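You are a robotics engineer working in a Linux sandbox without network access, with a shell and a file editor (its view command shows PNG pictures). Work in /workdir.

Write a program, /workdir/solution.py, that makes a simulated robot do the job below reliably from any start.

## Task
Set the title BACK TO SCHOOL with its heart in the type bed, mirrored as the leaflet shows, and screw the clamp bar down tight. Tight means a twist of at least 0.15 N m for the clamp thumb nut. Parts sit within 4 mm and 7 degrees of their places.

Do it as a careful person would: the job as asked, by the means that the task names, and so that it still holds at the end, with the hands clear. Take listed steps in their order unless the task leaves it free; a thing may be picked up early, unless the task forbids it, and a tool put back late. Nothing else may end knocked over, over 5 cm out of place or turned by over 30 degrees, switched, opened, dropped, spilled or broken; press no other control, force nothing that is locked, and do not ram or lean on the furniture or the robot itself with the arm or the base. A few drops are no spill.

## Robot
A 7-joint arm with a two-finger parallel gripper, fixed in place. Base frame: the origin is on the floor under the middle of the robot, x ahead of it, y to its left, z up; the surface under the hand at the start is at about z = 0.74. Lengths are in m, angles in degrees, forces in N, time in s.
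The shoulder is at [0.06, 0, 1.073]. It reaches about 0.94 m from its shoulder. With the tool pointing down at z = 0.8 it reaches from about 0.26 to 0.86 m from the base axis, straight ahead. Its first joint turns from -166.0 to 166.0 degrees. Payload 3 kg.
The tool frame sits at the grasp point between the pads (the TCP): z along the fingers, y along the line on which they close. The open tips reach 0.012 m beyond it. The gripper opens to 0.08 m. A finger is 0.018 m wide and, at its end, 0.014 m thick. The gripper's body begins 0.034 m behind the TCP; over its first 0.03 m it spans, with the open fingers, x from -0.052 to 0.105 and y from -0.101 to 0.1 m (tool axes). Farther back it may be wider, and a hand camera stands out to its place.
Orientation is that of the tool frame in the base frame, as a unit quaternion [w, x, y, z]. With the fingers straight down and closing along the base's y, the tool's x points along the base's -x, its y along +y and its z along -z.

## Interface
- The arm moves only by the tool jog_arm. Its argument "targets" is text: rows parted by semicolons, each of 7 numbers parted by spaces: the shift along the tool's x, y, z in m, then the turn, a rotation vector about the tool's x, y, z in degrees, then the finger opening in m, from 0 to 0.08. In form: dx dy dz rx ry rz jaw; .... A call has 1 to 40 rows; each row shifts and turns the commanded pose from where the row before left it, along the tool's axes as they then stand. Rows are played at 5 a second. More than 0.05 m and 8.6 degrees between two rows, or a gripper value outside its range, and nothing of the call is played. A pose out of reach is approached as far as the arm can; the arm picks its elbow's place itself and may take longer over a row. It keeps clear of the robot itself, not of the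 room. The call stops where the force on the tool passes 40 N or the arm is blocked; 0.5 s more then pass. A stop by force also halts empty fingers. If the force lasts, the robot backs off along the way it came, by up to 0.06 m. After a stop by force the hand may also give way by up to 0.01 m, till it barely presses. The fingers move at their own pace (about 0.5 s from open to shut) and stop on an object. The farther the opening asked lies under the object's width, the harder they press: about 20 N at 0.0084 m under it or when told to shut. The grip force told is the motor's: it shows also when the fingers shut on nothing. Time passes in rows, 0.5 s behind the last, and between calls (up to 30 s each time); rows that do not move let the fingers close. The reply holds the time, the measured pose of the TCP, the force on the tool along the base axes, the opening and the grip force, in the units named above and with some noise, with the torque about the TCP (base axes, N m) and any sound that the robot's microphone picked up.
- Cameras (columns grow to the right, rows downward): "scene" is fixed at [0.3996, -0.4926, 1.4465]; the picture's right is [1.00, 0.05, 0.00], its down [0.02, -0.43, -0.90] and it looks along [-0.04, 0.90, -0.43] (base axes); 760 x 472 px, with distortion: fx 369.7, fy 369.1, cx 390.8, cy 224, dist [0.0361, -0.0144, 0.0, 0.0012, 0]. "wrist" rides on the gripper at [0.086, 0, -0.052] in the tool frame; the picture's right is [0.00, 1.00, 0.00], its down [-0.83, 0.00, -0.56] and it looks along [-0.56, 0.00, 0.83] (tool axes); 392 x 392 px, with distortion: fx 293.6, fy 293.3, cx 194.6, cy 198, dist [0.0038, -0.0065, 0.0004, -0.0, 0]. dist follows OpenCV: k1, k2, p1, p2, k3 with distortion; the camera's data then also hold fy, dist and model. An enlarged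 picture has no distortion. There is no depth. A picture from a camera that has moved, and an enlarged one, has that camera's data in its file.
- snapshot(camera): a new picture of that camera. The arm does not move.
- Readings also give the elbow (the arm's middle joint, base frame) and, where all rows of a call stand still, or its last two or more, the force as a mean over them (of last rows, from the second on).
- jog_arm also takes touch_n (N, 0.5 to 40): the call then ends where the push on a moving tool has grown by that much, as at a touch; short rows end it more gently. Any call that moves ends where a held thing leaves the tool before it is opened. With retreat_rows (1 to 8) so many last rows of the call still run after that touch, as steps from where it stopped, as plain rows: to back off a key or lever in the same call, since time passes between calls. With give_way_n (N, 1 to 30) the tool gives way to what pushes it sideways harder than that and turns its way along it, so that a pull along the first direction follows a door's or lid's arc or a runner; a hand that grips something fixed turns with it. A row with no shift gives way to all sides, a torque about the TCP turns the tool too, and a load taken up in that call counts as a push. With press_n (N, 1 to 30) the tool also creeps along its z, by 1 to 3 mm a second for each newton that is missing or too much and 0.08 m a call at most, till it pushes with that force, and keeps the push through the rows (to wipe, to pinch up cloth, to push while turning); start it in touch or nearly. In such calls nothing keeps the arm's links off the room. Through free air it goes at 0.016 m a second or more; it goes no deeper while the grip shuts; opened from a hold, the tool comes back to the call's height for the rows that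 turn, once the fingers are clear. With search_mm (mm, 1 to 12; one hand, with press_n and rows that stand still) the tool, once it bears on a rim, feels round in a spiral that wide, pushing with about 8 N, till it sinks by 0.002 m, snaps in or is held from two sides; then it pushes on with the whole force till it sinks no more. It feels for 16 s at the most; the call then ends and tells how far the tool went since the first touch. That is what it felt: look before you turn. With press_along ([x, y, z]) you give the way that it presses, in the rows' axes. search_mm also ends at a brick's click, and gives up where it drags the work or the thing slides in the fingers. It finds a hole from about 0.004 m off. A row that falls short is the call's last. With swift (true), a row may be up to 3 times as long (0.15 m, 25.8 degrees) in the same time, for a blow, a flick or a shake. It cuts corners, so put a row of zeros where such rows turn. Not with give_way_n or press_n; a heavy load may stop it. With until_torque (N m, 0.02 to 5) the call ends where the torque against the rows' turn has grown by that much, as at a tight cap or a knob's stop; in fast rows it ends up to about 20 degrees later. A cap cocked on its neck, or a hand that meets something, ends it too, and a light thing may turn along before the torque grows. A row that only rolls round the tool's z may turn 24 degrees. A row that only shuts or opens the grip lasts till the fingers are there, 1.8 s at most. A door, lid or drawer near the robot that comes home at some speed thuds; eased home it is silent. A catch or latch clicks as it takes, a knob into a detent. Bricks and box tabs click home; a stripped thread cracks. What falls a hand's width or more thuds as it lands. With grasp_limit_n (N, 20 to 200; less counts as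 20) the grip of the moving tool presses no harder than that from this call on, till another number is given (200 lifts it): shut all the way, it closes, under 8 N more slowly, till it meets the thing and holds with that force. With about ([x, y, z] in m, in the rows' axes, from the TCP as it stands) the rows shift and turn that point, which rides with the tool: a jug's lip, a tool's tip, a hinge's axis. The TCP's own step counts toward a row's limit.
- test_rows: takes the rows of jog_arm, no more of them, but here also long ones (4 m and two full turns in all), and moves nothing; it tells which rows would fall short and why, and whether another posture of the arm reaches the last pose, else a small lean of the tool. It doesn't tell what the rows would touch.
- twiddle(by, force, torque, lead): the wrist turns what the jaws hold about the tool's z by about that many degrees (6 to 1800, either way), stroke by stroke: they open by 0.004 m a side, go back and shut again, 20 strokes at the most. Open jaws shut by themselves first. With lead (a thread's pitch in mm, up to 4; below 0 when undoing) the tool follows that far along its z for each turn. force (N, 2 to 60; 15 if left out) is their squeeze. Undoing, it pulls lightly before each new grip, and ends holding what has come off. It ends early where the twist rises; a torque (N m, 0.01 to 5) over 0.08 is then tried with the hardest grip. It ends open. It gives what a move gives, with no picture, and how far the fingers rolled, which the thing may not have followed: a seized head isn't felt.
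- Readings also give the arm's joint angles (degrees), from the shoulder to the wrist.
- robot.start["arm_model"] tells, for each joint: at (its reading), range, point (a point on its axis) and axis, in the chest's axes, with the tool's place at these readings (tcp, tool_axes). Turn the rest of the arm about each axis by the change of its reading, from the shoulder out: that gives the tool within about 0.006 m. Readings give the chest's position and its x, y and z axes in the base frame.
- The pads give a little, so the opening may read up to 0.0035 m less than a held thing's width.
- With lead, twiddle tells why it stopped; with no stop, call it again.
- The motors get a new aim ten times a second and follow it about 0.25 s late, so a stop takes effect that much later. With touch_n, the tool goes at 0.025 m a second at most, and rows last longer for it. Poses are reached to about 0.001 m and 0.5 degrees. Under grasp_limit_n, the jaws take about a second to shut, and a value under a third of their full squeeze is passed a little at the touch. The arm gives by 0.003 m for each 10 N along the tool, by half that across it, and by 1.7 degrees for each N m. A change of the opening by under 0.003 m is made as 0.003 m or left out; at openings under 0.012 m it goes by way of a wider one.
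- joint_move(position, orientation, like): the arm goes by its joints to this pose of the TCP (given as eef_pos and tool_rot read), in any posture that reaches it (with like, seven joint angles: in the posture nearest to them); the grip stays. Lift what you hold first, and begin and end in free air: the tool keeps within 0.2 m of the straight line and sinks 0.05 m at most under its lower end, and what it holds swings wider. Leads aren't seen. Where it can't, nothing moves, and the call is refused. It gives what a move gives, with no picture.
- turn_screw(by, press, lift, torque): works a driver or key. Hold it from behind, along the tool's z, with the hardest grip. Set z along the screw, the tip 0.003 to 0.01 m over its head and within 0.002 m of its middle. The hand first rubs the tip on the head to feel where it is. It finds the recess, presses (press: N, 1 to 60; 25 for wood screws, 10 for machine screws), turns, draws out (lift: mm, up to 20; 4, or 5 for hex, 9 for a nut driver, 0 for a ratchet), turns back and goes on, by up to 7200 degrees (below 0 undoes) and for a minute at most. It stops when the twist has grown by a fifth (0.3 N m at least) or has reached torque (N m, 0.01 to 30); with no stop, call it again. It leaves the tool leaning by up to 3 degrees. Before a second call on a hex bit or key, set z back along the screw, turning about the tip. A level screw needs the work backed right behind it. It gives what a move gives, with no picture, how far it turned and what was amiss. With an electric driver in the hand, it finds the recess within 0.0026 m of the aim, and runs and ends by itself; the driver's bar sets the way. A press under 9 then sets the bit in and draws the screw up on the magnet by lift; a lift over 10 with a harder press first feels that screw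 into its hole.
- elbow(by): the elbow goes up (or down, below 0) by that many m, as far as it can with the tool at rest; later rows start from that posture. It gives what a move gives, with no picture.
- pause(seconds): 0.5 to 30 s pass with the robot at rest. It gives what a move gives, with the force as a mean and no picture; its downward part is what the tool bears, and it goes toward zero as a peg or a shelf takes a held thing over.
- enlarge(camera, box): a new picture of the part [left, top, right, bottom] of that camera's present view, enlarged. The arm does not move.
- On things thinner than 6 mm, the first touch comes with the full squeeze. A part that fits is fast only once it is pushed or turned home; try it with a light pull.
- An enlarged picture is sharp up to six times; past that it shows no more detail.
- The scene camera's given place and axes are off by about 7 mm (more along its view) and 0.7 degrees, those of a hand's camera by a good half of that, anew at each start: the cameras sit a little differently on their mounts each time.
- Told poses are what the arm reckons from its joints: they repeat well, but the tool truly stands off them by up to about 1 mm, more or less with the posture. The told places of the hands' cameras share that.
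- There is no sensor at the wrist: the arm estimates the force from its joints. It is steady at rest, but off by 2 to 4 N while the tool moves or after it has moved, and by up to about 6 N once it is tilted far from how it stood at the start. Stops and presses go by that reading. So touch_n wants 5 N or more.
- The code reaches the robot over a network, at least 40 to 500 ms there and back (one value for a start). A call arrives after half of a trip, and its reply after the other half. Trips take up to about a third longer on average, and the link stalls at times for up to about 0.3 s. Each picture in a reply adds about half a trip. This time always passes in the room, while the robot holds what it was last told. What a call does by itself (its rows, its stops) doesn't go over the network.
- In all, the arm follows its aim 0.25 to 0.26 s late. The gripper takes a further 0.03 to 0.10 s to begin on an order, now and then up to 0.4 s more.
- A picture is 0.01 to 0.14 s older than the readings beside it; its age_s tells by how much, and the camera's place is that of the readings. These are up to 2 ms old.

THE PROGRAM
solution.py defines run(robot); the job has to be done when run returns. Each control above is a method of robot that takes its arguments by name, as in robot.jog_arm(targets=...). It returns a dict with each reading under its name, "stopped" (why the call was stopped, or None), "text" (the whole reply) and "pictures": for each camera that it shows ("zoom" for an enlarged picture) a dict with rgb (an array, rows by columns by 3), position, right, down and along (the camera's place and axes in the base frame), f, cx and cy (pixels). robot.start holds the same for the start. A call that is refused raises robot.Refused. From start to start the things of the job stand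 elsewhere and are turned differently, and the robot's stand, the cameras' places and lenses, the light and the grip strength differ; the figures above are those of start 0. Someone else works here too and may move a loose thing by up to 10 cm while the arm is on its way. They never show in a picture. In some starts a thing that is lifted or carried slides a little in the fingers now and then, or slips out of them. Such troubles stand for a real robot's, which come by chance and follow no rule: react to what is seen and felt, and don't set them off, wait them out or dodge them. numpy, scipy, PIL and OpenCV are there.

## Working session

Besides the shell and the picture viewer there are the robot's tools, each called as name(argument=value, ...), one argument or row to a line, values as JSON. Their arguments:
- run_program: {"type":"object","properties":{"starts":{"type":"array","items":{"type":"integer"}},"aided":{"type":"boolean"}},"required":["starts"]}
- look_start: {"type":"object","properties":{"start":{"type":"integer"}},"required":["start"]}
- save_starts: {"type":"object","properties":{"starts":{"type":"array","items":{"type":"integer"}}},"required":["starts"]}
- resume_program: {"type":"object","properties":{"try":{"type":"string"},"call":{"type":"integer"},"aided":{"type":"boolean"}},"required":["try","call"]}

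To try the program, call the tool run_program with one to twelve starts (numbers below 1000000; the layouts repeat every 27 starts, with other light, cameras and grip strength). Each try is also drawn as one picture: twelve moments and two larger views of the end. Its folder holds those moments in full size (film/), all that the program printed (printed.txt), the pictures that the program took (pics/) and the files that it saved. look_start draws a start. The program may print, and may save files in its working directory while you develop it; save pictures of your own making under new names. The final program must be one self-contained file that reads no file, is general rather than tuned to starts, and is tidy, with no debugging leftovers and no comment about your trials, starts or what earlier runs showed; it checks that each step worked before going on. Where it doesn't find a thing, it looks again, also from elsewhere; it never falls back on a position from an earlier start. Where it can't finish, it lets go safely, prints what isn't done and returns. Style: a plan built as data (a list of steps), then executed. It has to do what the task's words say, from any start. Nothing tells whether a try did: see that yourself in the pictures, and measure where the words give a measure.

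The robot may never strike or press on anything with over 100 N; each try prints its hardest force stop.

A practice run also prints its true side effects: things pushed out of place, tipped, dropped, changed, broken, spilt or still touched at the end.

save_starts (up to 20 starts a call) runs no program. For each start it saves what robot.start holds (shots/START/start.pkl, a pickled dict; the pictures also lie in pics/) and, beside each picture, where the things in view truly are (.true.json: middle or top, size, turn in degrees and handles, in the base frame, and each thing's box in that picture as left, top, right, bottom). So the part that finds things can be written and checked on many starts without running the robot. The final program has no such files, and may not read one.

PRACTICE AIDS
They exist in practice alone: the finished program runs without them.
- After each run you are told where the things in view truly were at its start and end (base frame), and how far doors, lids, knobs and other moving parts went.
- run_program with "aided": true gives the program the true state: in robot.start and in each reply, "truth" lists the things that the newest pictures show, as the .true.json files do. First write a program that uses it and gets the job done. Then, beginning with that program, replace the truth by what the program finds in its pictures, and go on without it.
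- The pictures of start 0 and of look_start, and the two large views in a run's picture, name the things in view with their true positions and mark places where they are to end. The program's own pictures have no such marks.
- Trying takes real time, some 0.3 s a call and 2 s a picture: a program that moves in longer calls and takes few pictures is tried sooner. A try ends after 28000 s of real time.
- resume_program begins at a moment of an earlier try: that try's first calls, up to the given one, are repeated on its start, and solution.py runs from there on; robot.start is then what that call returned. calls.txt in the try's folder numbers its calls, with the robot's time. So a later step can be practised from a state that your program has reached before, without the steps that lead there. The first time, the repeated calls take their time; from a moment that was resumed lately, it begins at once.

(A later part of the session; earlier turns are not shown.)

```bash
cd /workdir && cat src/40_shapes.py src/45_finding.py
```

```text
# --------------------------------------------------------------------------------------
# Shapes: the solid boxes of each thing, and the edges that an eye sees of it
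# --------------------------------------------------------------------------------------


class Pinch:
    """Two opposite faces of a box (mm) that the pads may take, and a box whose faces they must keep off."""

    def __init__(self, axis, box, keep_off=None):
        self.axis = np.eye(3)[axis]
        self.centre, self.width = np.mean(box, axis=0) * MM, np.ptp(box, axis=0)[axis] * MM
        self.faces = self._faces(axis, *box)
        self.keep_off = np.vstack(self._faces(axis, *keep_off)) if keep_off else np.zeros((0, 3))

    @staticmethod
    def _faces(axis, low, high):
        steps = [np.arange(a + 0.5, b, 1.0) for a, b in zip(low, high)]
        return MM * np.array([list(itertools.product(*steps[:axis], [at], *steps[axis + 1:]))
                              for at in (low[axis], high[axis])])


class Shape:
    name = "thing"
    bevel = 0.15 * MM
    twins = (np.eye(4),)  # turns that leave it looking the same
    misfits = tuple(itertools.product((0, -6, 6, -12, 12, -17, 17), (0, -12, 12, -22, 22)))  # of a grip: roll, skew

    def __init__(self, boxes):
        self.boxes = np.array(boxes, float) * MM
        self.corners = np.vstack([box_corners(*box) for box in self.boxes])
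        self.middle = (self.corners.min(0) + self.corners.max(0)) / 2

    def box_lines(self, boxes, eye):
        return [ends - self.bevel * (a + b) for box in boxes for ends, a, b in box_edges(*box)
                if max(unit(eye - ends[0]) @ a, unit(eye - ends[0]) @ b) > 0.05]

    @staticmethod
    def unhidden(samples, boxes, eye):
        points, tangents = samples
        hidden = np.any([behind_box(points, eye, low + 0.3 * MM, high - 0.3 * MM) for low, high in boxes], axis=0)
        return points[~hidden], tangents[~hidden]

    def grooves(self, _eye):
        return along_lines([], MM)

    def at(self, pose, margin=0.0):
        return [(pose, low - margin, high + margin) for low, high in self.boxes]

    def resting(self, rotation, point):
        """The pose in which it stands, turned so, with its middle over a point of the floor."""
        middle, lowest = rotation @ self.middle, (self.corners @ rotation[2]).min()
        return pose_of(point - [middle[0], middle[1], lowest], rotation)


def cylinder_sides(centre, radius, low, high, eye):
    aside = radius * unit(np.cross(Z, eye - centre))
    return [(centre + side * aside + low * Z, centre + side * aside + high * Z) for side in (-1, 1)]


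class Block(Shape):
    def __init__(self, name):
        self.name = name
        self.loops = [np.array([[*map(int, pair.split(",")), 0] for pair in loop.split()]) * 0.1 * MM
                      for loop in GLYPHS[name].split("|")]
        inked = np.ptp(self.loops[0][:, 0]) / 2 / MM
        half = inked + SIDE_BEARING
        self.width = 2 * half * MM
        foot = (-half, -FOOT_HALF, 0), (half, FOOT_HALF, FOOT_TOP)
        body = (-half, -BODY_HALF, FOOT_TOP), (half, BODY_HALF, BODY_TOP)
        super().__init__([foot, body, ((-inked, -10, BODY_TOP), (inked, 10, GLYPH_TOP))])
        self.pinches = [Pinch(1, body, keep_off=foot), Pinch(0, ((-half, -BODY_HALF, 2), body[1]))]
        if name == "O":
            self.twins = (np.eye(4), HALF_TURN)
        self.ink = cv2.fillPoly(np.zeros((301, 301), np.uint8), [self._cells(loop) for loop in self.loops], 1)
        lines = [line for loop in self.loops for line in zip(loop, np.roll(loop, -1, axis=0))]
        self.rim, self.rim_way = along_lines(lines, 0.8 * MM, 0.2 * MM)
        normals = np.cross(self.rim_way, Z)
        self.outward = np.where(self._inked(self.rim + 0.3 * MM * normals)[:, None], -normals, normals)

    @staticmethod
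    def _cells(points):
        return np.clip(np.round(points[:, :2] / (0.1 * MM)) + 150, 0, 300).astype(np.int32)

    def _inked(self, points):
        cells = self._cells(points)
        return self.ink[cells[:, 1], cells[:, 0]] > 0

    def glyph_edges(self, eye):
        """Where red meets wood: at the foot of the walls that face the eye, else at their top."""
        way = eye - self.rim - BODY_TOP * MM * Z
        slope = way / np.maximum(way[:, 2:], 1e-4)
        facing = ((slope * self.outward).sum(1) > 0)[:, None]
        seen = unit(way)[:, 2] > 0.1
        for rise in (0.7, 1.4, 2.0):
            seen &= ~self._inked(self.rim + MM * (0.4 * self.outward + np.where(facing, rise, -rise) * slope))
        points = self.rim + np.where(facing, BODY_TOP, GLYPH_TOP) * MM * Z
        return points[seen], self.rim_way[seen]

    def edges(self, eye):
        wood = along_lines(self.box_lines(self.boxes[:2], eye), 1.2 * MM, MM)
        return joined(self.glyph_edges(eye), self.unhidden(wood, self.boxes, eye))


class Bed(Shape):
    name = "bed"

    def __init__(self):
        x, y = BED_HALF
        studs = [((at - STUD_RADIUS, -STUD_RADIUS, BED_TOP), (at + STUD_RADIUS, STUD_RADIUS, STUD_TOP))
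                 for at in (-STUD_X, STUD_X)]
        super().__init__([((-x, -y, 0), (x, y, BED_TOP))] + studs)
        self.seams, self.rims = [], []
        for (middle, half), side in itertools.product(POCKETS.values(), (-1, 1)):
            wall, end = middle + side * POCKET_HALF, side * half
            self.seams += [MM * np.array([(k * half, wall, BED_TOP), (k * x, wall, BED_TOP)]) for k in (-1, 1)]
            self.rims += [(MM * np.array([(k * half, wall, BED_TOP) for k in (-1, 1)]), -side * Y, 3 * MM),
                          (MM * np.array([(end, middle + k * POCKET_HALF, BED_TOP) for k in (-1, 1)]), -side * X, MM)]

    def _pocket_walls(self, eye, thin):
        """A pocket's wall shows as a dark line when seen edge on or from behind, else as a step at its rim."""
        for ends, inward, spacing in self.rims:
            way = eye - ends.mean(0)
            depth = (BED_TOP - POCKET_FLOOR) * MM * (way @ inward > 0)
            if thin == (depth * (way @ inward) < 1.2 * MM * way[2]):
                yield along_lines([ends - self.bevel * (inward + Z) - thin * 0.4 * depth * Z], spacing, 2 * MM)

    def grooves(self, eye):
        seams = along_lines(self.seams - self.bevel * Z, 2 * MM, 2 * MM)
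        return self.unhidden(joined(seams, *self._pocket_walls(eye, True)), self.boxes[1:], eye)

    def edges(self, eye):
        samples = [along_lines(self.box_lines(self.boxes[:1], eye), 3 * MM, 2 * MM), *self._pocket_walls(eye, False)]
        for foot in np.outer((-STUD_X, STUD_X), MM * X):
            sides = cylinder_sides(foot, STUD_RADIUS * MM, BED_TOP * MM, STUD_TOP * MM, eye)
            samples += [along_lines(sides, 1.5 * MM, MM),
                        along_circle(foot + STUD_TOP * MM * Z, (STUD_RADIUS - 0.5) * MM, 12)]
        return joined(*samples)


class Bar(Shape):
    name = "bar"
    twins = (np.eye(4), HALF_TURN)

    def __init__(self):
        x, y = BAR_HALF
        super().__init__([((-x, -y, 0), (x, y, TAB_TOP)), ((-BACK_HALF, -y, 0), (BACK_HALF, y, BAR_TOP))])
        self.pinches = [Pinch(1, ((at - 12, -y, 0), (at + 12, y, BAR_TOP))) for at in (0, 20)]

    def edges(self, eye):
        points, tangents = along_lines(self.box_lines(self.boxes[:1], eye), 2 * MM, 2 * MM)
        on_tab = np.abs(points[:, 0]) > BACK_HALF * MM
        holes = [along_circle(np.array([at, 0, TAB_TOP]) * MM, HOLE_RADIUS * MM, 16) for at in (-STUD_X, STUD_X)]
        back = along_lines(self.box_lines(self.boxes[1:], eye), 2.5 * MM, MM)
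        return self.unhidden(joined((points[on_tab], tangents[on_tab]), back, *holes), self.boxes, eye)


class Nut(Shape):
    name = "nut"
    twins = tuple(pose_of(rotation=turn(Z, yaw)) for yaw in range(0, 360, 15))
    misfits = ((0, 0),)

    def __init__(self):
        super().__init__([((-NUT_RADIUS, -NUT_RADIUS, 0), (NUT_RADIUS, NUT_RADIUS, NUT_TOP))])
        self.corners = np.vstack([along_circle(z * MM * Z, NUT_RADIUS * MM, 16)[0] for z in (0, NUT_TOP)])
        self.pinches = [Pinch(1, ((-6, -NUT_RADIUS, 0), (6, NUT_RADIUS, NUT_TOP)))]

    def edges(self, eye):
        top = NUT_TOP * MM * Z
        points, tangents = along_circle(0.8 * MM * Z, (NUT_RADIUS - 0.15) * MM, 48)
        near = (unit(points) * unit(eye - points)).sum(1) > 0.15
        sides = cylinder_sides(np.zeros(3), (NUT_RADIUS - 0.1) * MM, MM, (NUT_TOP - 1) * MM, eye)
        return joined(along_circle(top, NUT_FACE * MM, 48), along_circle(top, NUT_BORE * MM, 32),
                      (points[near], tangents[near]), along_lines(sides, MM, 0.5 * MM))


class Mat(Shape):
    def __init__(self):
        x, y = MAT_HALF
        super().__init__([((-x, -y, 0), (x, y, MAT_TOP))])

    def edges(self, _eye):
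        return along_lines([ends for ends, a, b in box_edges(*self.boxes[0]) if (a + b)[2] > 0], 8 * MM, 5 * MM)


class Fingers(Shape):
    def __init__(self, opening):
        super().__init__(np.divide(finger_boxes(opening), MM))
        self.lines = [(np.multiply(line, MM) + opening / 2 * Y) * [1, side, 1]
                      for line in FINGER_LINES for side in (-1, 1)]

    def edges(self, _eye):
        return along_lines(self.lines, 0.7 * MM, 1.3 * MM)


def finger_boxes(opening):
    return [np.sort((np.multiply(box, MM) + opening / 2 * Y) * [1, side, 1], axis=0)
            for box in FINGER_BOXES for side in (-1, 1)]


BLOCKS = {name: Block(name) for name in GLYPHS}
BED, BAR, NUT, MAT = Bed(), Bar(), Nut(), Mat()
HAND = Shape(HAND_BOXES)
CHIP, LUMP = Shape([((-9, -9, 0), (9, 9, 9))]), Shape([((-17, -17, 0), (17, 17, 26))])


# --------------------------------------------------------------------------------------
# Recognising things in pictures
# --------------------------------------------------------------------------------------


@dataclass(eq=False)
class Thing:
    shape: Shape
    pose: np.ndarray
    match: float = 1.0  # how well the picture bore it out, 0 to 1
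    legible: bool = True  # false for a block whose letter faces away
    placed: bool = False

    @property
    def middle(self):
        return apply(self.pose, self.shape.middle)

    @property
    def corners(self):
        return apply(self.pose, self.shape.corners)

    @property
    def boxes(self):
        return self.shape.at(self.pose)


def find_mat(view):
    """The cutting mat's rough pose, with y pointing away from the robot."""
    teal = cv2.morphologyEx(view.teal.astype(np.uint8), cv2.MORPH_CLOSE, np.ones((3, 3)))
    patches = [view.onto_plane(blob, (TABLE + MAT_TOP * MM) * Z)[:, :2].astype(np.float32)
               for blob in blobs(teal, 50)]
    points = np.zeros((0, 2), np.float32)
    for patch in patches:
        more = np.vstack([points, patch])
        if (np.sort(cv2.minAreaRect(more)[1]) < np.sort(MAT_HALF) * 2 * MM + 0.05).all():
            points = more
    if len(points) < 500:
        return None
    centre, (width, height), angle = cv2.minAreaRect(points)
    outward = heading(centre) - 90
    return pose_of([*centre, TABLE], turn(Z, outward + wrap(angle + 90 * (width < height) - outward, 180)))


class Patch:
    """The red and the wooden pixels around a point, for comparing with a block's silhouette."""

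    def __init__(self, view, point, cells):
        self.view, self.cells = view, cells
        self.step = 0.056 * view.scale(point) / cells
        self.origin = view.project(point) - self.step * cells / 2
        pixels = self.origin + self.step * np.dstack(np.meshgrid(*[np.arange(cells)] * 2))
        self.red, self.whole, hidden = (sample(mask.astype(np.float32), pixels) > 0.5
                                        for mask in (view.red, view.red | view.wood, view.outline(view.screens)))
        self.shown = ~hidden & ((pixels >= 0) & (pixels < view.size)).all(2)
        self.whole = self._middle_part(self.whole & self.shown)
        self.red &= self.whole
        self.red_weight = min(0.7, 12 * self.red.mean() + 0.05)

    def _middle_part(self, mask):
        brush = np.ones((self.cells // 30 | 1,) * 2, np.uint8)
        solid = cv2.morphologyEx(mask.astype(np.uint8), cv2.MORPH_CLOSE, brush)
        count, labels = cv2.connectedComponents(cv2.morphologyEx(solid, cv2.MORPH_OPEN, brush))
        inner = labels[self.cells // 3:-self.cells // 3, self.cells // 3:-self.cells // 3]
        return (labels == 1 + np.bincount(inner.ravel(), minlength=count + 1)[1:].argmax()) & self.shown

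    def _fixed(self, pose, points):
        return np.round((self.view.project(apply(pose, points)) - self.origin) / self.step * 16).astype(np.int32)

    def paint(self, block, pose):
        canvas = np.zeros((self.cells, self.cells), np.uint8)
        layers = [([cv2.convexHull(self._fixed(pose, block.corners[k:k + 8]))], 1) for k in (0, 8)]
        foot, top = ([self._fixed(pose, loop + z * MM * Z) for loop in block.loops] for z in (BODY_TOP, GLYPH_TOP))
        layers += [([a + (b - a) * k // 4 for a, b in zip(foot, top)], 2) for k in range(5)]
        for outlines, colour in layers if facing(self.view, pose) > 0 else layers[::-1]:
            cv2.fillPoly(canvas, outlines, colour, shift=4)
        return (canvas == 2) & self.shown, (canvas > 0) & self.shown

    def centred(self, block, pose):
        """The pose shifted, at its height, until the silhouette lies on what is seen."""
        layer = 0 if facing(self.view, pose) > 0.3 else 1
        moments = [cv2.moments(masks[layer].view(np.uint8), True)
                   for masks in ((self.red, self.whole), self.paint(block, pose))]
        if not (moments[0]["m00"] and moments[1]["m00"]):
            return pose
        seen, painted = (np.array([m["m10"], m["m01"]]) / m["m00"] for m in moments)
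        middle = apply(pose, block.middle)
        moved = self.view.onto_plane(self.view.project(middle) + self.step * (seen - painted), middle)
        return shifted(pose, moved - middle)

    def likeness(self, block, pose):
        slack = 0.004 * self.cells**2
        red, whole = ((np.count_nonzero(a & b) + slack) / (np.count_nonzero(a | b) + slack)
                      for a, b in zip(self.paint(block, pose), (self.red, self.whole)))
        return self.red_weight * red + (1 - self.red_weight) * whole


def facing(view, pose):
    """The cosine of the angle under which a view sees a block's letter."""
    return unit(view.eye - apply(pose, GLYPH_TOP * MM * Z)) @ pose[:3, 2]


def standing(ups, step):
    return [turn(Z, yaw) @ (swing(up, Z) if np.any(up[:2]) else turn(X, 90 - 90 * up[2]))
            for up in np.array(ups, float) for yaw in range(0, 360, step)]


UPRIGHT = standing([Z], 8)
TIPPED = standing([turn(Z, way) @ turn(X, 20) @ Z for way in range(0, 360, 45)], 12)
TOPPLED = standing([up for up in itertools.product((-1, 0, 1), repeat=3) if 0 < np.count_nonzero(up) < 3], 12)
GOOD_MATCH, FAIR_MATCH = 0.78, 0.62


def fit_block(view, block, guess, spreads=(1.5, 0.9, 0.5, 0.3, 0.2)):
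    pose, support = fit_edges([view], block, guess, (6, 6, 6, 8, 8, 8), spreads)
    likeness = Patch(view, apply(pose, block.middle), 224).likeness(block, pose)
    return Thing(block, pose, (likeness + support) / 2, bool(facing(view, pose) > 0.4))


def polish(view, thing):
    """Fits a block again from poses rocked about its letter, for as long as that does better."""
    top = pose_of(GLYPH_TOP * MM * Z)
    rocks = [top @ pose_of(rotation=turn(turn(Z, way) @ X, 7)) @ inv(top) for way in range(0, 360, 60)]
    while True:
        best = max((fit_block(view, thing.shape, thing.pose @ rock, (0.6, 0.4, 0.3, 0.2)) for rock in rocks),
                   key=lambda fit: fit.match)
        if best.match < thing.match + 0.005:
            return thing
        thing = best


def reread(view, thing):
    """Tries every letter, both ways up, in a block's place."""
    fits = [fit_block(view, block, thing.pose @ way, (0.4, 0.2, 0.12))
            for block in BLOCKS.values() for way in (np.eye(4), HALF_TURN)]
    return max(fits, key=lambda fit: fit.match)


def recognise_block(view, ground, blocks):
    """The block, out of these, that best explains what stands over a point of the floor."""
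    patch, best = Patch(view, ground + 0.013 * Z, 84), None
    for rotations in (UPRIGHT, TIPPED, TOPPLED):
        guesses = [(block, patch.centred(block, block.resting(rotation, ground)))
                   for block in blocks for rotation in rotations]
        guesses.sort(key=lambda guess: -patch.likeness(*guess))
        fits = sorted((fit_block(view, *guess) for guess in guesses[:16]), key=lambda fit: -fit.match)
        best = max([polish(view, fit) for fit in fits[:2]] + [best] * bool(best), key=lambda fit: fit.match)
        if best.match > GOOD_MATCH and best.legible:
            break
    return best


def recognise_nut(view, ground):
    rotations = [np.eye(3)] + [turn(Z, yaw) @ turn(X, tilt) for tilt in (20, 90) for yaw in range(0, 360, 30)]
    fits = [fit_nut(view, NUT.resting(rotation, ground)) for rotation in rotations]
    return max(fits, key=lambda fit: fit.match + 0.05 * fit.pose[2, 2] ** 20)


def fit_nut(view, guess):
    pose, support = fit_edges([view], NUT, guess, (6, 6, 6, 5, 5, 0.1), (2.5, 1.5, 0.9, 0.5, 0.3, 0.2))
    ring = apply(pose, along_circle(NUT_TOP * MM * Z, 0.85 * NUT_FACE * MM, 36)[0])
    ring = ring[view.shows(ring)]
    brass = sample(view.brass.astype(np.float32), view.project(ring)[None]).mean() if len(ring) else 0
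    return Thing(NUT, pose, 0.7 * support + 0.3 * brass)


def steel_places(views, shape, mat, skip):
    """Rough poses where the views show a dark, cold patch of this shape's size, likeliest first."""
    cell = 0.004
    x, y = np.meshgrid(*(np.arange(low, high, cell) for low, high in zip(*WORK_AREA)))
    points = apply(mat, np.dstack([x, y, np.full_like(x, 0.017)]))
    votes, seen = np.zeros(x.shape), np.zeros(x.shape)
    for view in views:
        steel = np.where(view.teal, view.warmth < -0.14, view.warmth < 0.0) & ~view.red & ~view.outline(skip)
        shown = view.shows(points.reshape(-1, 3)).reshape(x.shape)
        votes += shown * (2 * sample(steel.astype(np.float32), view.project(points)) - 1)
        seen += shown
    steel = (votes / np.maximum(seen, 1)).astype(np.float32)
    offsets = np.dstack(np.meshgrid(*[np.arange(-38, 39) * cell] * 2))
    yaws, scores = np.arange(0, 180, 2), []
    for yaw in yaws:
        outside = box_distance(offsets @ turn(Z, yaw)[:2, :2], *shape.boxes[0, :, :2])
        core, rim = outside == 0, (outside > cell) & (outside < 3.5 * cell)
        scores.append(cv2.filter2D(steel, -1, core / core.sum() - rim / rim.sum(), borderType=cv2.BORDER_CONSTANT))
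    score, yaw = np.max(scores, axis=0), yaws[np.argmax(scores, axis=0)]
    for _ in range(3):
        at = np.unravel_index(score.argmax(), score.shape)
        if score[at] > 0.7:
            yield pose_of([*points[at][:2], TABLE + MAT_TOP * MM], mat[:3, :3] @ turn(Z, yaw[at]))
        score[np.hypot(x - x[at], y - y[at]) < 0.03] = 0


def fit_steel(views, shape, guess, spreads, shifts=(0,), ways=(np.eye(4),)):
    """Fits the bed or the bar, starting from several places (mm) across and along it."""
    guesses = [guess @ way @ pose_of([x * MM, y * MM, 0]) for way in ways for x in shifts for y in shifts]
    return Thing(shape, *best_fit(views, shape, guesses, (6, 6, 4, 3, 3, 3), spreads))
```

```bash
cd /workdir && cat src/50_arm.py src/55_bench.py
```

```text
# --------------------------------------------------------------------------------------
# The arm and its camera
# --------------------------------------------------------------------------------------


class Setback(Exception):
    """A step did not work out; it may be tried again."""


def pointing_down(yaw, pitch=0.0):
    """A tool rotation whose camera looks toward the heading yaw; pitch raises the camera's side."""
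    return turn(Z, yaw) @ np.diag([-1.0, 1.0, -1.0]) @ turn(Y, pitch)


def lean_and_yaw(pose):
    lean = swing(-Z, pose[:3, 2])
    return Rotation.from_matrix(lean).as_rotvec(), heading(-lean.T @ pose[:3, 0])


def bearing(point):
    return heading(point - SHOULDER)


def wrist_roll(pose):
    """About how far the last joint stands from the middle of its range at this pose."""
    return wrap(bearing(pose[:3, 3]) - lean_and_yaw(pose)[1] - ROLL_MIDDLE)


def stretch(pose):
    """The least distance from the shoulder to the wrist at this pose."""
    way = pose[:3, 3] - WRIST_BEHIND * pose[:3, 2] - SHOULDER
    along = way @ pose[:3, 2]
    return np.hypot(along, norm(way - along * pose[:3, 2]) - WRIST_ASIDE)


def viewpoint(target, distance, yaw, slant):
    """The tool pose from which the camera looks at a point, slant degrees off the vertical."""
    rotation = pointing_down(yaw, CAMERA_SLANT - slant)
    return pose_of(target - rotation @ apply(CAMERA_MOUNT, distance * Z), rotation)


def between(a, b, share):
    twist = to_twist(inv(a) @ b)
    return a @ from_twist(share * twist)


class Arm:
    """Moves the tool to poses in the base frame and takes pictures with the hand camera."""

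    def __init__(self, robot):
        self.robot = robot
        self.reading = robot.start
        self.jaw = min(JAW_OPEN, self.opening)
        self.correction = np.eye(4)  # the camera's true pose in its told one
        self.cast = 0.0  # how much warmer than usual its pictures are
        self.lens = robot.snapshot(camera="wrist")["pictures"]["wrist"]
        self.bias = View(self.lens).tool[:3, 3] - self.reading["eef_pos"]
        self.aim = self.pose

    @property
    def pose(self):
        w, x, y, z = self.reading["tool_rot"]
        return pose_of(self.reading["eef_pos"] + self.bias, Rotation.from_quat([x, y, z, w]).as_matrix())

    @property
    def opening(self):
        return self.reading["opening"]

    def _text(self, stations):
        rows, last = [], self.aim
        for pose, jaw in stations:
            twist = to_twist(inv(last) @ pose)
            rows.append(" ".join(f"{value:.6f}" for value in (*twist[:3], *np.degrees(twist[3:]), jaw)))
            last = pose
        return "; ".join(rows)

    def play(self, stations, free=True, **options):
        """Plays (pose, opening) rows; returns why they were stopped, or None."""
        for first in range(0, len(stations), 40):
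            part = stations[first:first + 40]
            self.reading = self.robot.jog_arm(targets=self._text(part), **options)
            self.aim, self.jaw = part[-1]
            if self.reading["stopped"] or "press_n" in options:
                self.aim = self.pose
                return self.reading["stopped"]
        if free:
            self.aim = between(self.aim, self.pose, 0.35)
        return None

    def move(self, *goals, jaw=None, step=0.04, rest=1, **options):
        """Goes through the goals in straight lines."""
        jaw = self.jaw if jaw is None else float(np.clip(jaw, 0, JAW_OPEN))
        poses = [self.aim]
        for goal in goals:
            last = poses[-1]
            twist = to_twist(inv(last) @ goal)
            count = int(max(norm(twist[:3]) / step, np.degrees(norm(twist[3:])) / 8.4)) + 1
            poses += [between(last, goal, (k + 1) / count) for k in range(count)]
        return self.play([(pose, jaw) for pose in poses[1:] + [poses[-1]] * rest], **options)

    def set_jaw(self, opening, **options):
        self.move(jaw=opening, rest=3, free=False, **options)

    def route(self, goal, height, start=None):
        """Waypoints up to a height, across, and down to the goal, keeping the last joint in range."""
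        if start is None:
            start = self.aim
            joint = self.reading["joint angles"][6] - ROLL_MIDDLE
            roll_from = joint + wrap(wrist_roll(start) - joint)
        else:
            roll_from = wrist_roll(start)
        roll_to = wrist_roll(goal)
        a, b = (np.r_[pose[:2, 3], max(pose[2, 3], height)] for pose in (start, goal))
        lean_from, lean_to = lean_and_yaw(start)[0], lean_and_yaw(goal)[0]
        count = int(max(norm(b - a) / 0.075, abs(roll_to - roll_from - wrap(bearing(b) - bearing(a))) / 23)) + 1
        waypoints = []
        for share in np.linspace(0, 1, count + 1):
            point = a + share * (b - a)
            outward = (point - SHOULDER) * [1, 1, 0]
            if 0 < share < 1:
                point = point + unit(outward) * max(0.0, NEAREST - norm(outward))
            lean = Rotation.from_rotvec(lean_from + share * (lean_to - lean_from)).as_matrix()
            yaw = bearing(point) - ROLL_MIDDLE - (roll_from + share * (roll_to - roll_from))
            waypoints.append(pose_of(point, lean @ pointing_down(yaw)))
        return waypoints + [goal]

    def reaches(self, waypoints):
        reply = self.robot.test_rows(targets=self._text([(pose, self.jaw) for pose in waypoints]))
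        return "would fall short" not in reply

    def settle(self, goal, miss, tries=14):
        """Steps aside and back until the tool happens to stop where miss(pose) is at most 1."""
        for attempt in range(tries):
            note("settle", attempt, md(inv(goal) @ self.pose), miss(self.pose))  # DEV
            if miss(self.pose) <= 1 + 0.06 * attempt:
                return True
            aside = turn(Z, 137 * attempt) @ [1.3 * MM, 0, 1.5 * MM]
            self.move(shifted(goal, aside), shifted(goal, aside), goal, rest=3)
        return miss(self.pose) <= 2

    def look(self, points=None, margin=0.0):
        """A picture by the hand camera, enlarged to what holds these points with a margin around them."""
        lens = self.lens
        size = np.array(lens["rgb"].shape[1::-1])
        low, high = np.zeros(2), size
        if points is not None:
            local = apply(inv(self.pose @ CAMERA_MOUNT @ self.correction), np.atleast_2d(points))
            depth = np.maximum(local[:, 2:], 0.02)
            pixels = local[:, :2] / depth * lens["f"] + [lens["cx"], lens["cy"]]
            low = np.clip((pixels - margin * lens["f"] / depth).min(0), 0, size)
            high = np.clip((pixels + margin * lens["f"] / depth).max(0), 0, size)
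            half = np.clip((high - low).max(), size.min() / 6, size.min()) / 2
            middle = np.clip((low + high) / 2, half, size - half)
            low, high = middle - half, middle + half
        reply = self.robot.enlarge(camera="wrist", box=[int(round(v)) for v in (*low, *high)])
        view = View(reply["pictures"]["zoom"], self.correction, self.cast)
        view.screens = [(view.tool, *box) for box in finger_boxes(self.opening)]
        self.bias = view.tool[:3, 3] - self.reading["eef_pos"]
        return view


# --------------------------------------------------------------------------------------
# What stands where on the bench, and where the hand has room
# --------------------------------------------------------------------------------------


@dataclass
class Grasp:
    tool: np.ndarray
    part: np.ndarray
    pinch: Pinch
    opening: float
    ready: bool  # whether the part can be put in its place from this grasp


def within_reach(tool):
    return (stretch(tool) < LONGEST_STRETCH and abs(wrist_roll(tool)) < 155
            and norm((tool[:3, 3] - SHOULDER)[:2]) > NEAREST - 0.05)


def set_down_lean(up):
    """How to lean the tool so that a held part's up (in the tool's axes) stands as upright as it can."""
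    pitch = np.clip(np.degrees(np.arctan2(up[0], -up[2])), *PITCH_RANGE)
    roll = np.clip(np.degrees(np.arcsin(np.clip(up[1], -1, 1))), -8, 8)
    return turn(X, -roll) @ turn(Y, pitch)


def leaning_grips(thing):
    """Tool rotations in which the pads can take a thing as it lies, each with a cost."""
    for twin, pinch, (roll, skew) in itertools.product(thing.shape.twins, thing.shape.pinches, thing.shape.misfits):
        part = thing.pose @ twin
        for closing in np.outer((1, -1), part[:3, :3] @ pinch.axis):
            level = pointing_down(heading(closing) - 90 + skew) @ turn(X, roll - np.degrees(np.arcsin(closing[2] * 0.999)))
            if abs(level[2, 1]) > 0.4:
                continue
            for pitch in range(PITCH_RANGE[0], PITCH_RANGE[1] + 1, 5):
                rotation = level @ turn(Y, pitch)
                up = part[:3, 2] @ rotation
                left = angle_between(set_down_lean(up) @ up, -Z)
                cost = abs(pitch) / 40 + abs(roll) / 6 + abs(skew) / 8 + abs(pinch.centre[0]) / 0.02
                yield cost + max(0, left - 10) / 5, part, pinch, rotation


def deepest_grip(part, pinch, rotation, floor):
    """The tool pose of this rotation whose pads cover most of both faces, or None if they cover too little."""
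    centre = apply(part, pinch.centre)
    x, z = MM * np.arange(-14, 14.1, 1.0), MM * np.arange(-22, 4.1, 0.5)

    def covered(points, margin):
        local = (apply(part, points) - centre) @ rotation
        across = np.abs(local[:, 0] - x[:, None]) < (9 + margin) * MM
        along = np.abs(local[:, 2] - z[:, None] - 2.5 * MM) < (8.5 + margin) * MM
        return across.astype(float) @ along.T

    area = np.minimum(*(covered(face, -0.5) for face in pinch.faces)) * (covered(pinch.keep_off, 2.5) == 0)
    tips = np.vstack([box_corners(*box) for box in finger_boxes(pinch.width + 0.008)])
    heights = centre[2] + x[:, None] * rotation[2, 0] + z * rotation[2, 2] + (tips @ rotation[2]).min() - floor
    score = np.minimum(area, 190) * (heights > 0) + 8 * np.minimum(heights / MM, 3) - 0.5 * np.abs(x / MM)[:, None]
    i, k = np.unravel_index(score.argmax(), score.shape)
    if area[i, k] < 30 or heights[i, k] <= 0:
        return None
    return pose_of(centre + rotation @ [x[i], 0, z[k]], rotation)


class Bench:
    def __init__(self, mat):
        self.mat = mat
        self.things = []

    def loose(self, shape):
        return [thing for thing in self.things if thing.shape is shape and not thing.placed]

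    @property
    def bed(self):
        return next(iter(self.loose(BED)), None)

    def move_bed(self, pose):
        change = pose @ inv(self.bed.pose)
        for thing in self.things:
            if thing.placed or thing.shape is BED:
                thing.pose = change @ thing.pose

    def fixtures(self):
        return [(self.mat @ pose_of(origin, turn(X, lean)), np.array(low), np.array(high))
                for origin, lean, low, high in KEEP_OUT.values()]

    def boxes(self, but=(), margin=0.0):
        return [box for thing in self.things if thing not in but for box in thing.shape.at(thing.pose, margin)]

    def floor(self, point):
        """The point of the table, the mat or the bed that lies under a point."""
        height = TABLE
        for pose, low, high in MAT.at(self.mat) + (self.bed.boxes[:1] if self.bed else []):
            x, y, _ = apply(inv(pose), point)
            if low[0] < x < high[0] and low[1] < y < high[1]:
                height = apply(pose, [x, y, high[2]])[2]
        return np.array([point[0], point[1], height])

    def in_work_area(self, point):
        return box_distance(apply(inv(self.mat), point)[:2], *WORK_AREA) == 0

    def room(self, tool, opening, but=()):
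        """By how much the fingers and the hand clear everything, beyond the hand's safety margin."""
        sunk = shifted(self.mat, -1.5 * MM * Z)
        ground = MAT.at(sunk) + [(sunk, np.array([-1, -1, -0.1]), np.array([1, 1, 0]))]
        fingers, hand = [(tool, *box) for box in finger_boxes(opening)], HAND.at(tool, 3.5 * MM)
        gaps = box_gaps(fingers + hand, ground + self.fixtures() + self.boxes(but))
        gaps[:, :len(ground)] *= 100
        return gaps.min()

    def grasps(self, thing, ready_grips, tool_now):
        """Ways to take a thing, best first: those that let it go straight to its place, then leaning ones."""
        def effort(rotation):
            return abs(wrist_roll(pose_of(thing.middle, rotation)) - wrist_roll(tool_now)) / 300

        def with_room(tool, part, pinch, ready):
            if tool is not None and within_reach(tool):
                width = 2 * np.abs(apply(inv(tool) @ part, pinch.faces)[..., 1]).max()
                for gap in (6 * MM, 3.5 * MM, 1.8 * MM):
                    opening = width + 2 * gap
                    own = box_gaps([(tool, *box) for box in finger_boxes(opening)] + HAND.at(tool), thing.shape.at(part))
                    if own.min() > 0.5 * MM and self.room(tool, opening, [thing]) > gap / 3:
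                        return [Grasp(tool, part, pinch, opening, ready)]
            return []

        straight = [(cost + effort((thing.pose @ twin @ grip)[:3, :3]), thing.pose @ twin, grip)
                    for twin in thing.shape.twins for cost, grip in ready_grips]
        for _, part, grip in sorted(straight, key=lambda option: option[0]):
            yield from with_room(part @ grip, part, thing.shape.pinches[0], True)
        leaning = [(cost + effort(rotation), part, pinch, rotation) for cost, part, pinch, rotation in leaning_grips(thing)
                   if stretch(pose_of(apply(part, pinch.centre), rotation)) < LONGEST_STRETCH + 0.012]
        for _, part, pinch, rotation in sorted(leaning, key=lambda option: option[0]):
            yield from with_room(deepest_grip(part, pinch, rotation, thing.corners[:, 2].min()), part, pinch, False)

    def resting_places(self, thing, grip, opening, tool_now):
        """Tool poses that stand a held thing on a free, level spot within easy reach, nearest first."""
        lean, yaw = set_down_lean(grip[2, :3]), lean_and_yaw(tool_now)[1]
        others = self.fixtures() + self.boxes([thing])
        spots = [self.floor(apply(self.mat, [x, y, 0]))
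                 for x in np.arange(-0.36, 0.37, 0.02) for y in np.arange(-0.33, 0.1, 0.02)]
        spots = [spot for spot in spots if 0.45 < norm((spot - SHOULDER)[:2]) < 0.75]
        options = sorted(itertools.product(spots, (0, -30, 30, -60, 60, -90, 90)),
                         key=lambda option: norm((option[0] - tool_now[:3, 3])[:2]) + abs(option[1]) / 700)
        for margin, (spot, swivel) in itertools.product((0.035, 0.02), options):
            part = thing.shape.resting(pointing_down(yaw + swivel) @ lean @ grip[:3, :3].T, spot)
            if box_gaps(thing.shape.at(part), others).min() < margin:
                continue
            corners = apply(part, thing.shape.corners)
            level = all(abs(self.floor(corner + 0.02 * unit(corner - spot))[2] - spot[2]) < 3 * MM for corner in corners)
            if level and within_reach(part @ grip) and self.room(part @ grip, opening, [thing]) > 0:
                yield part @ grip
```

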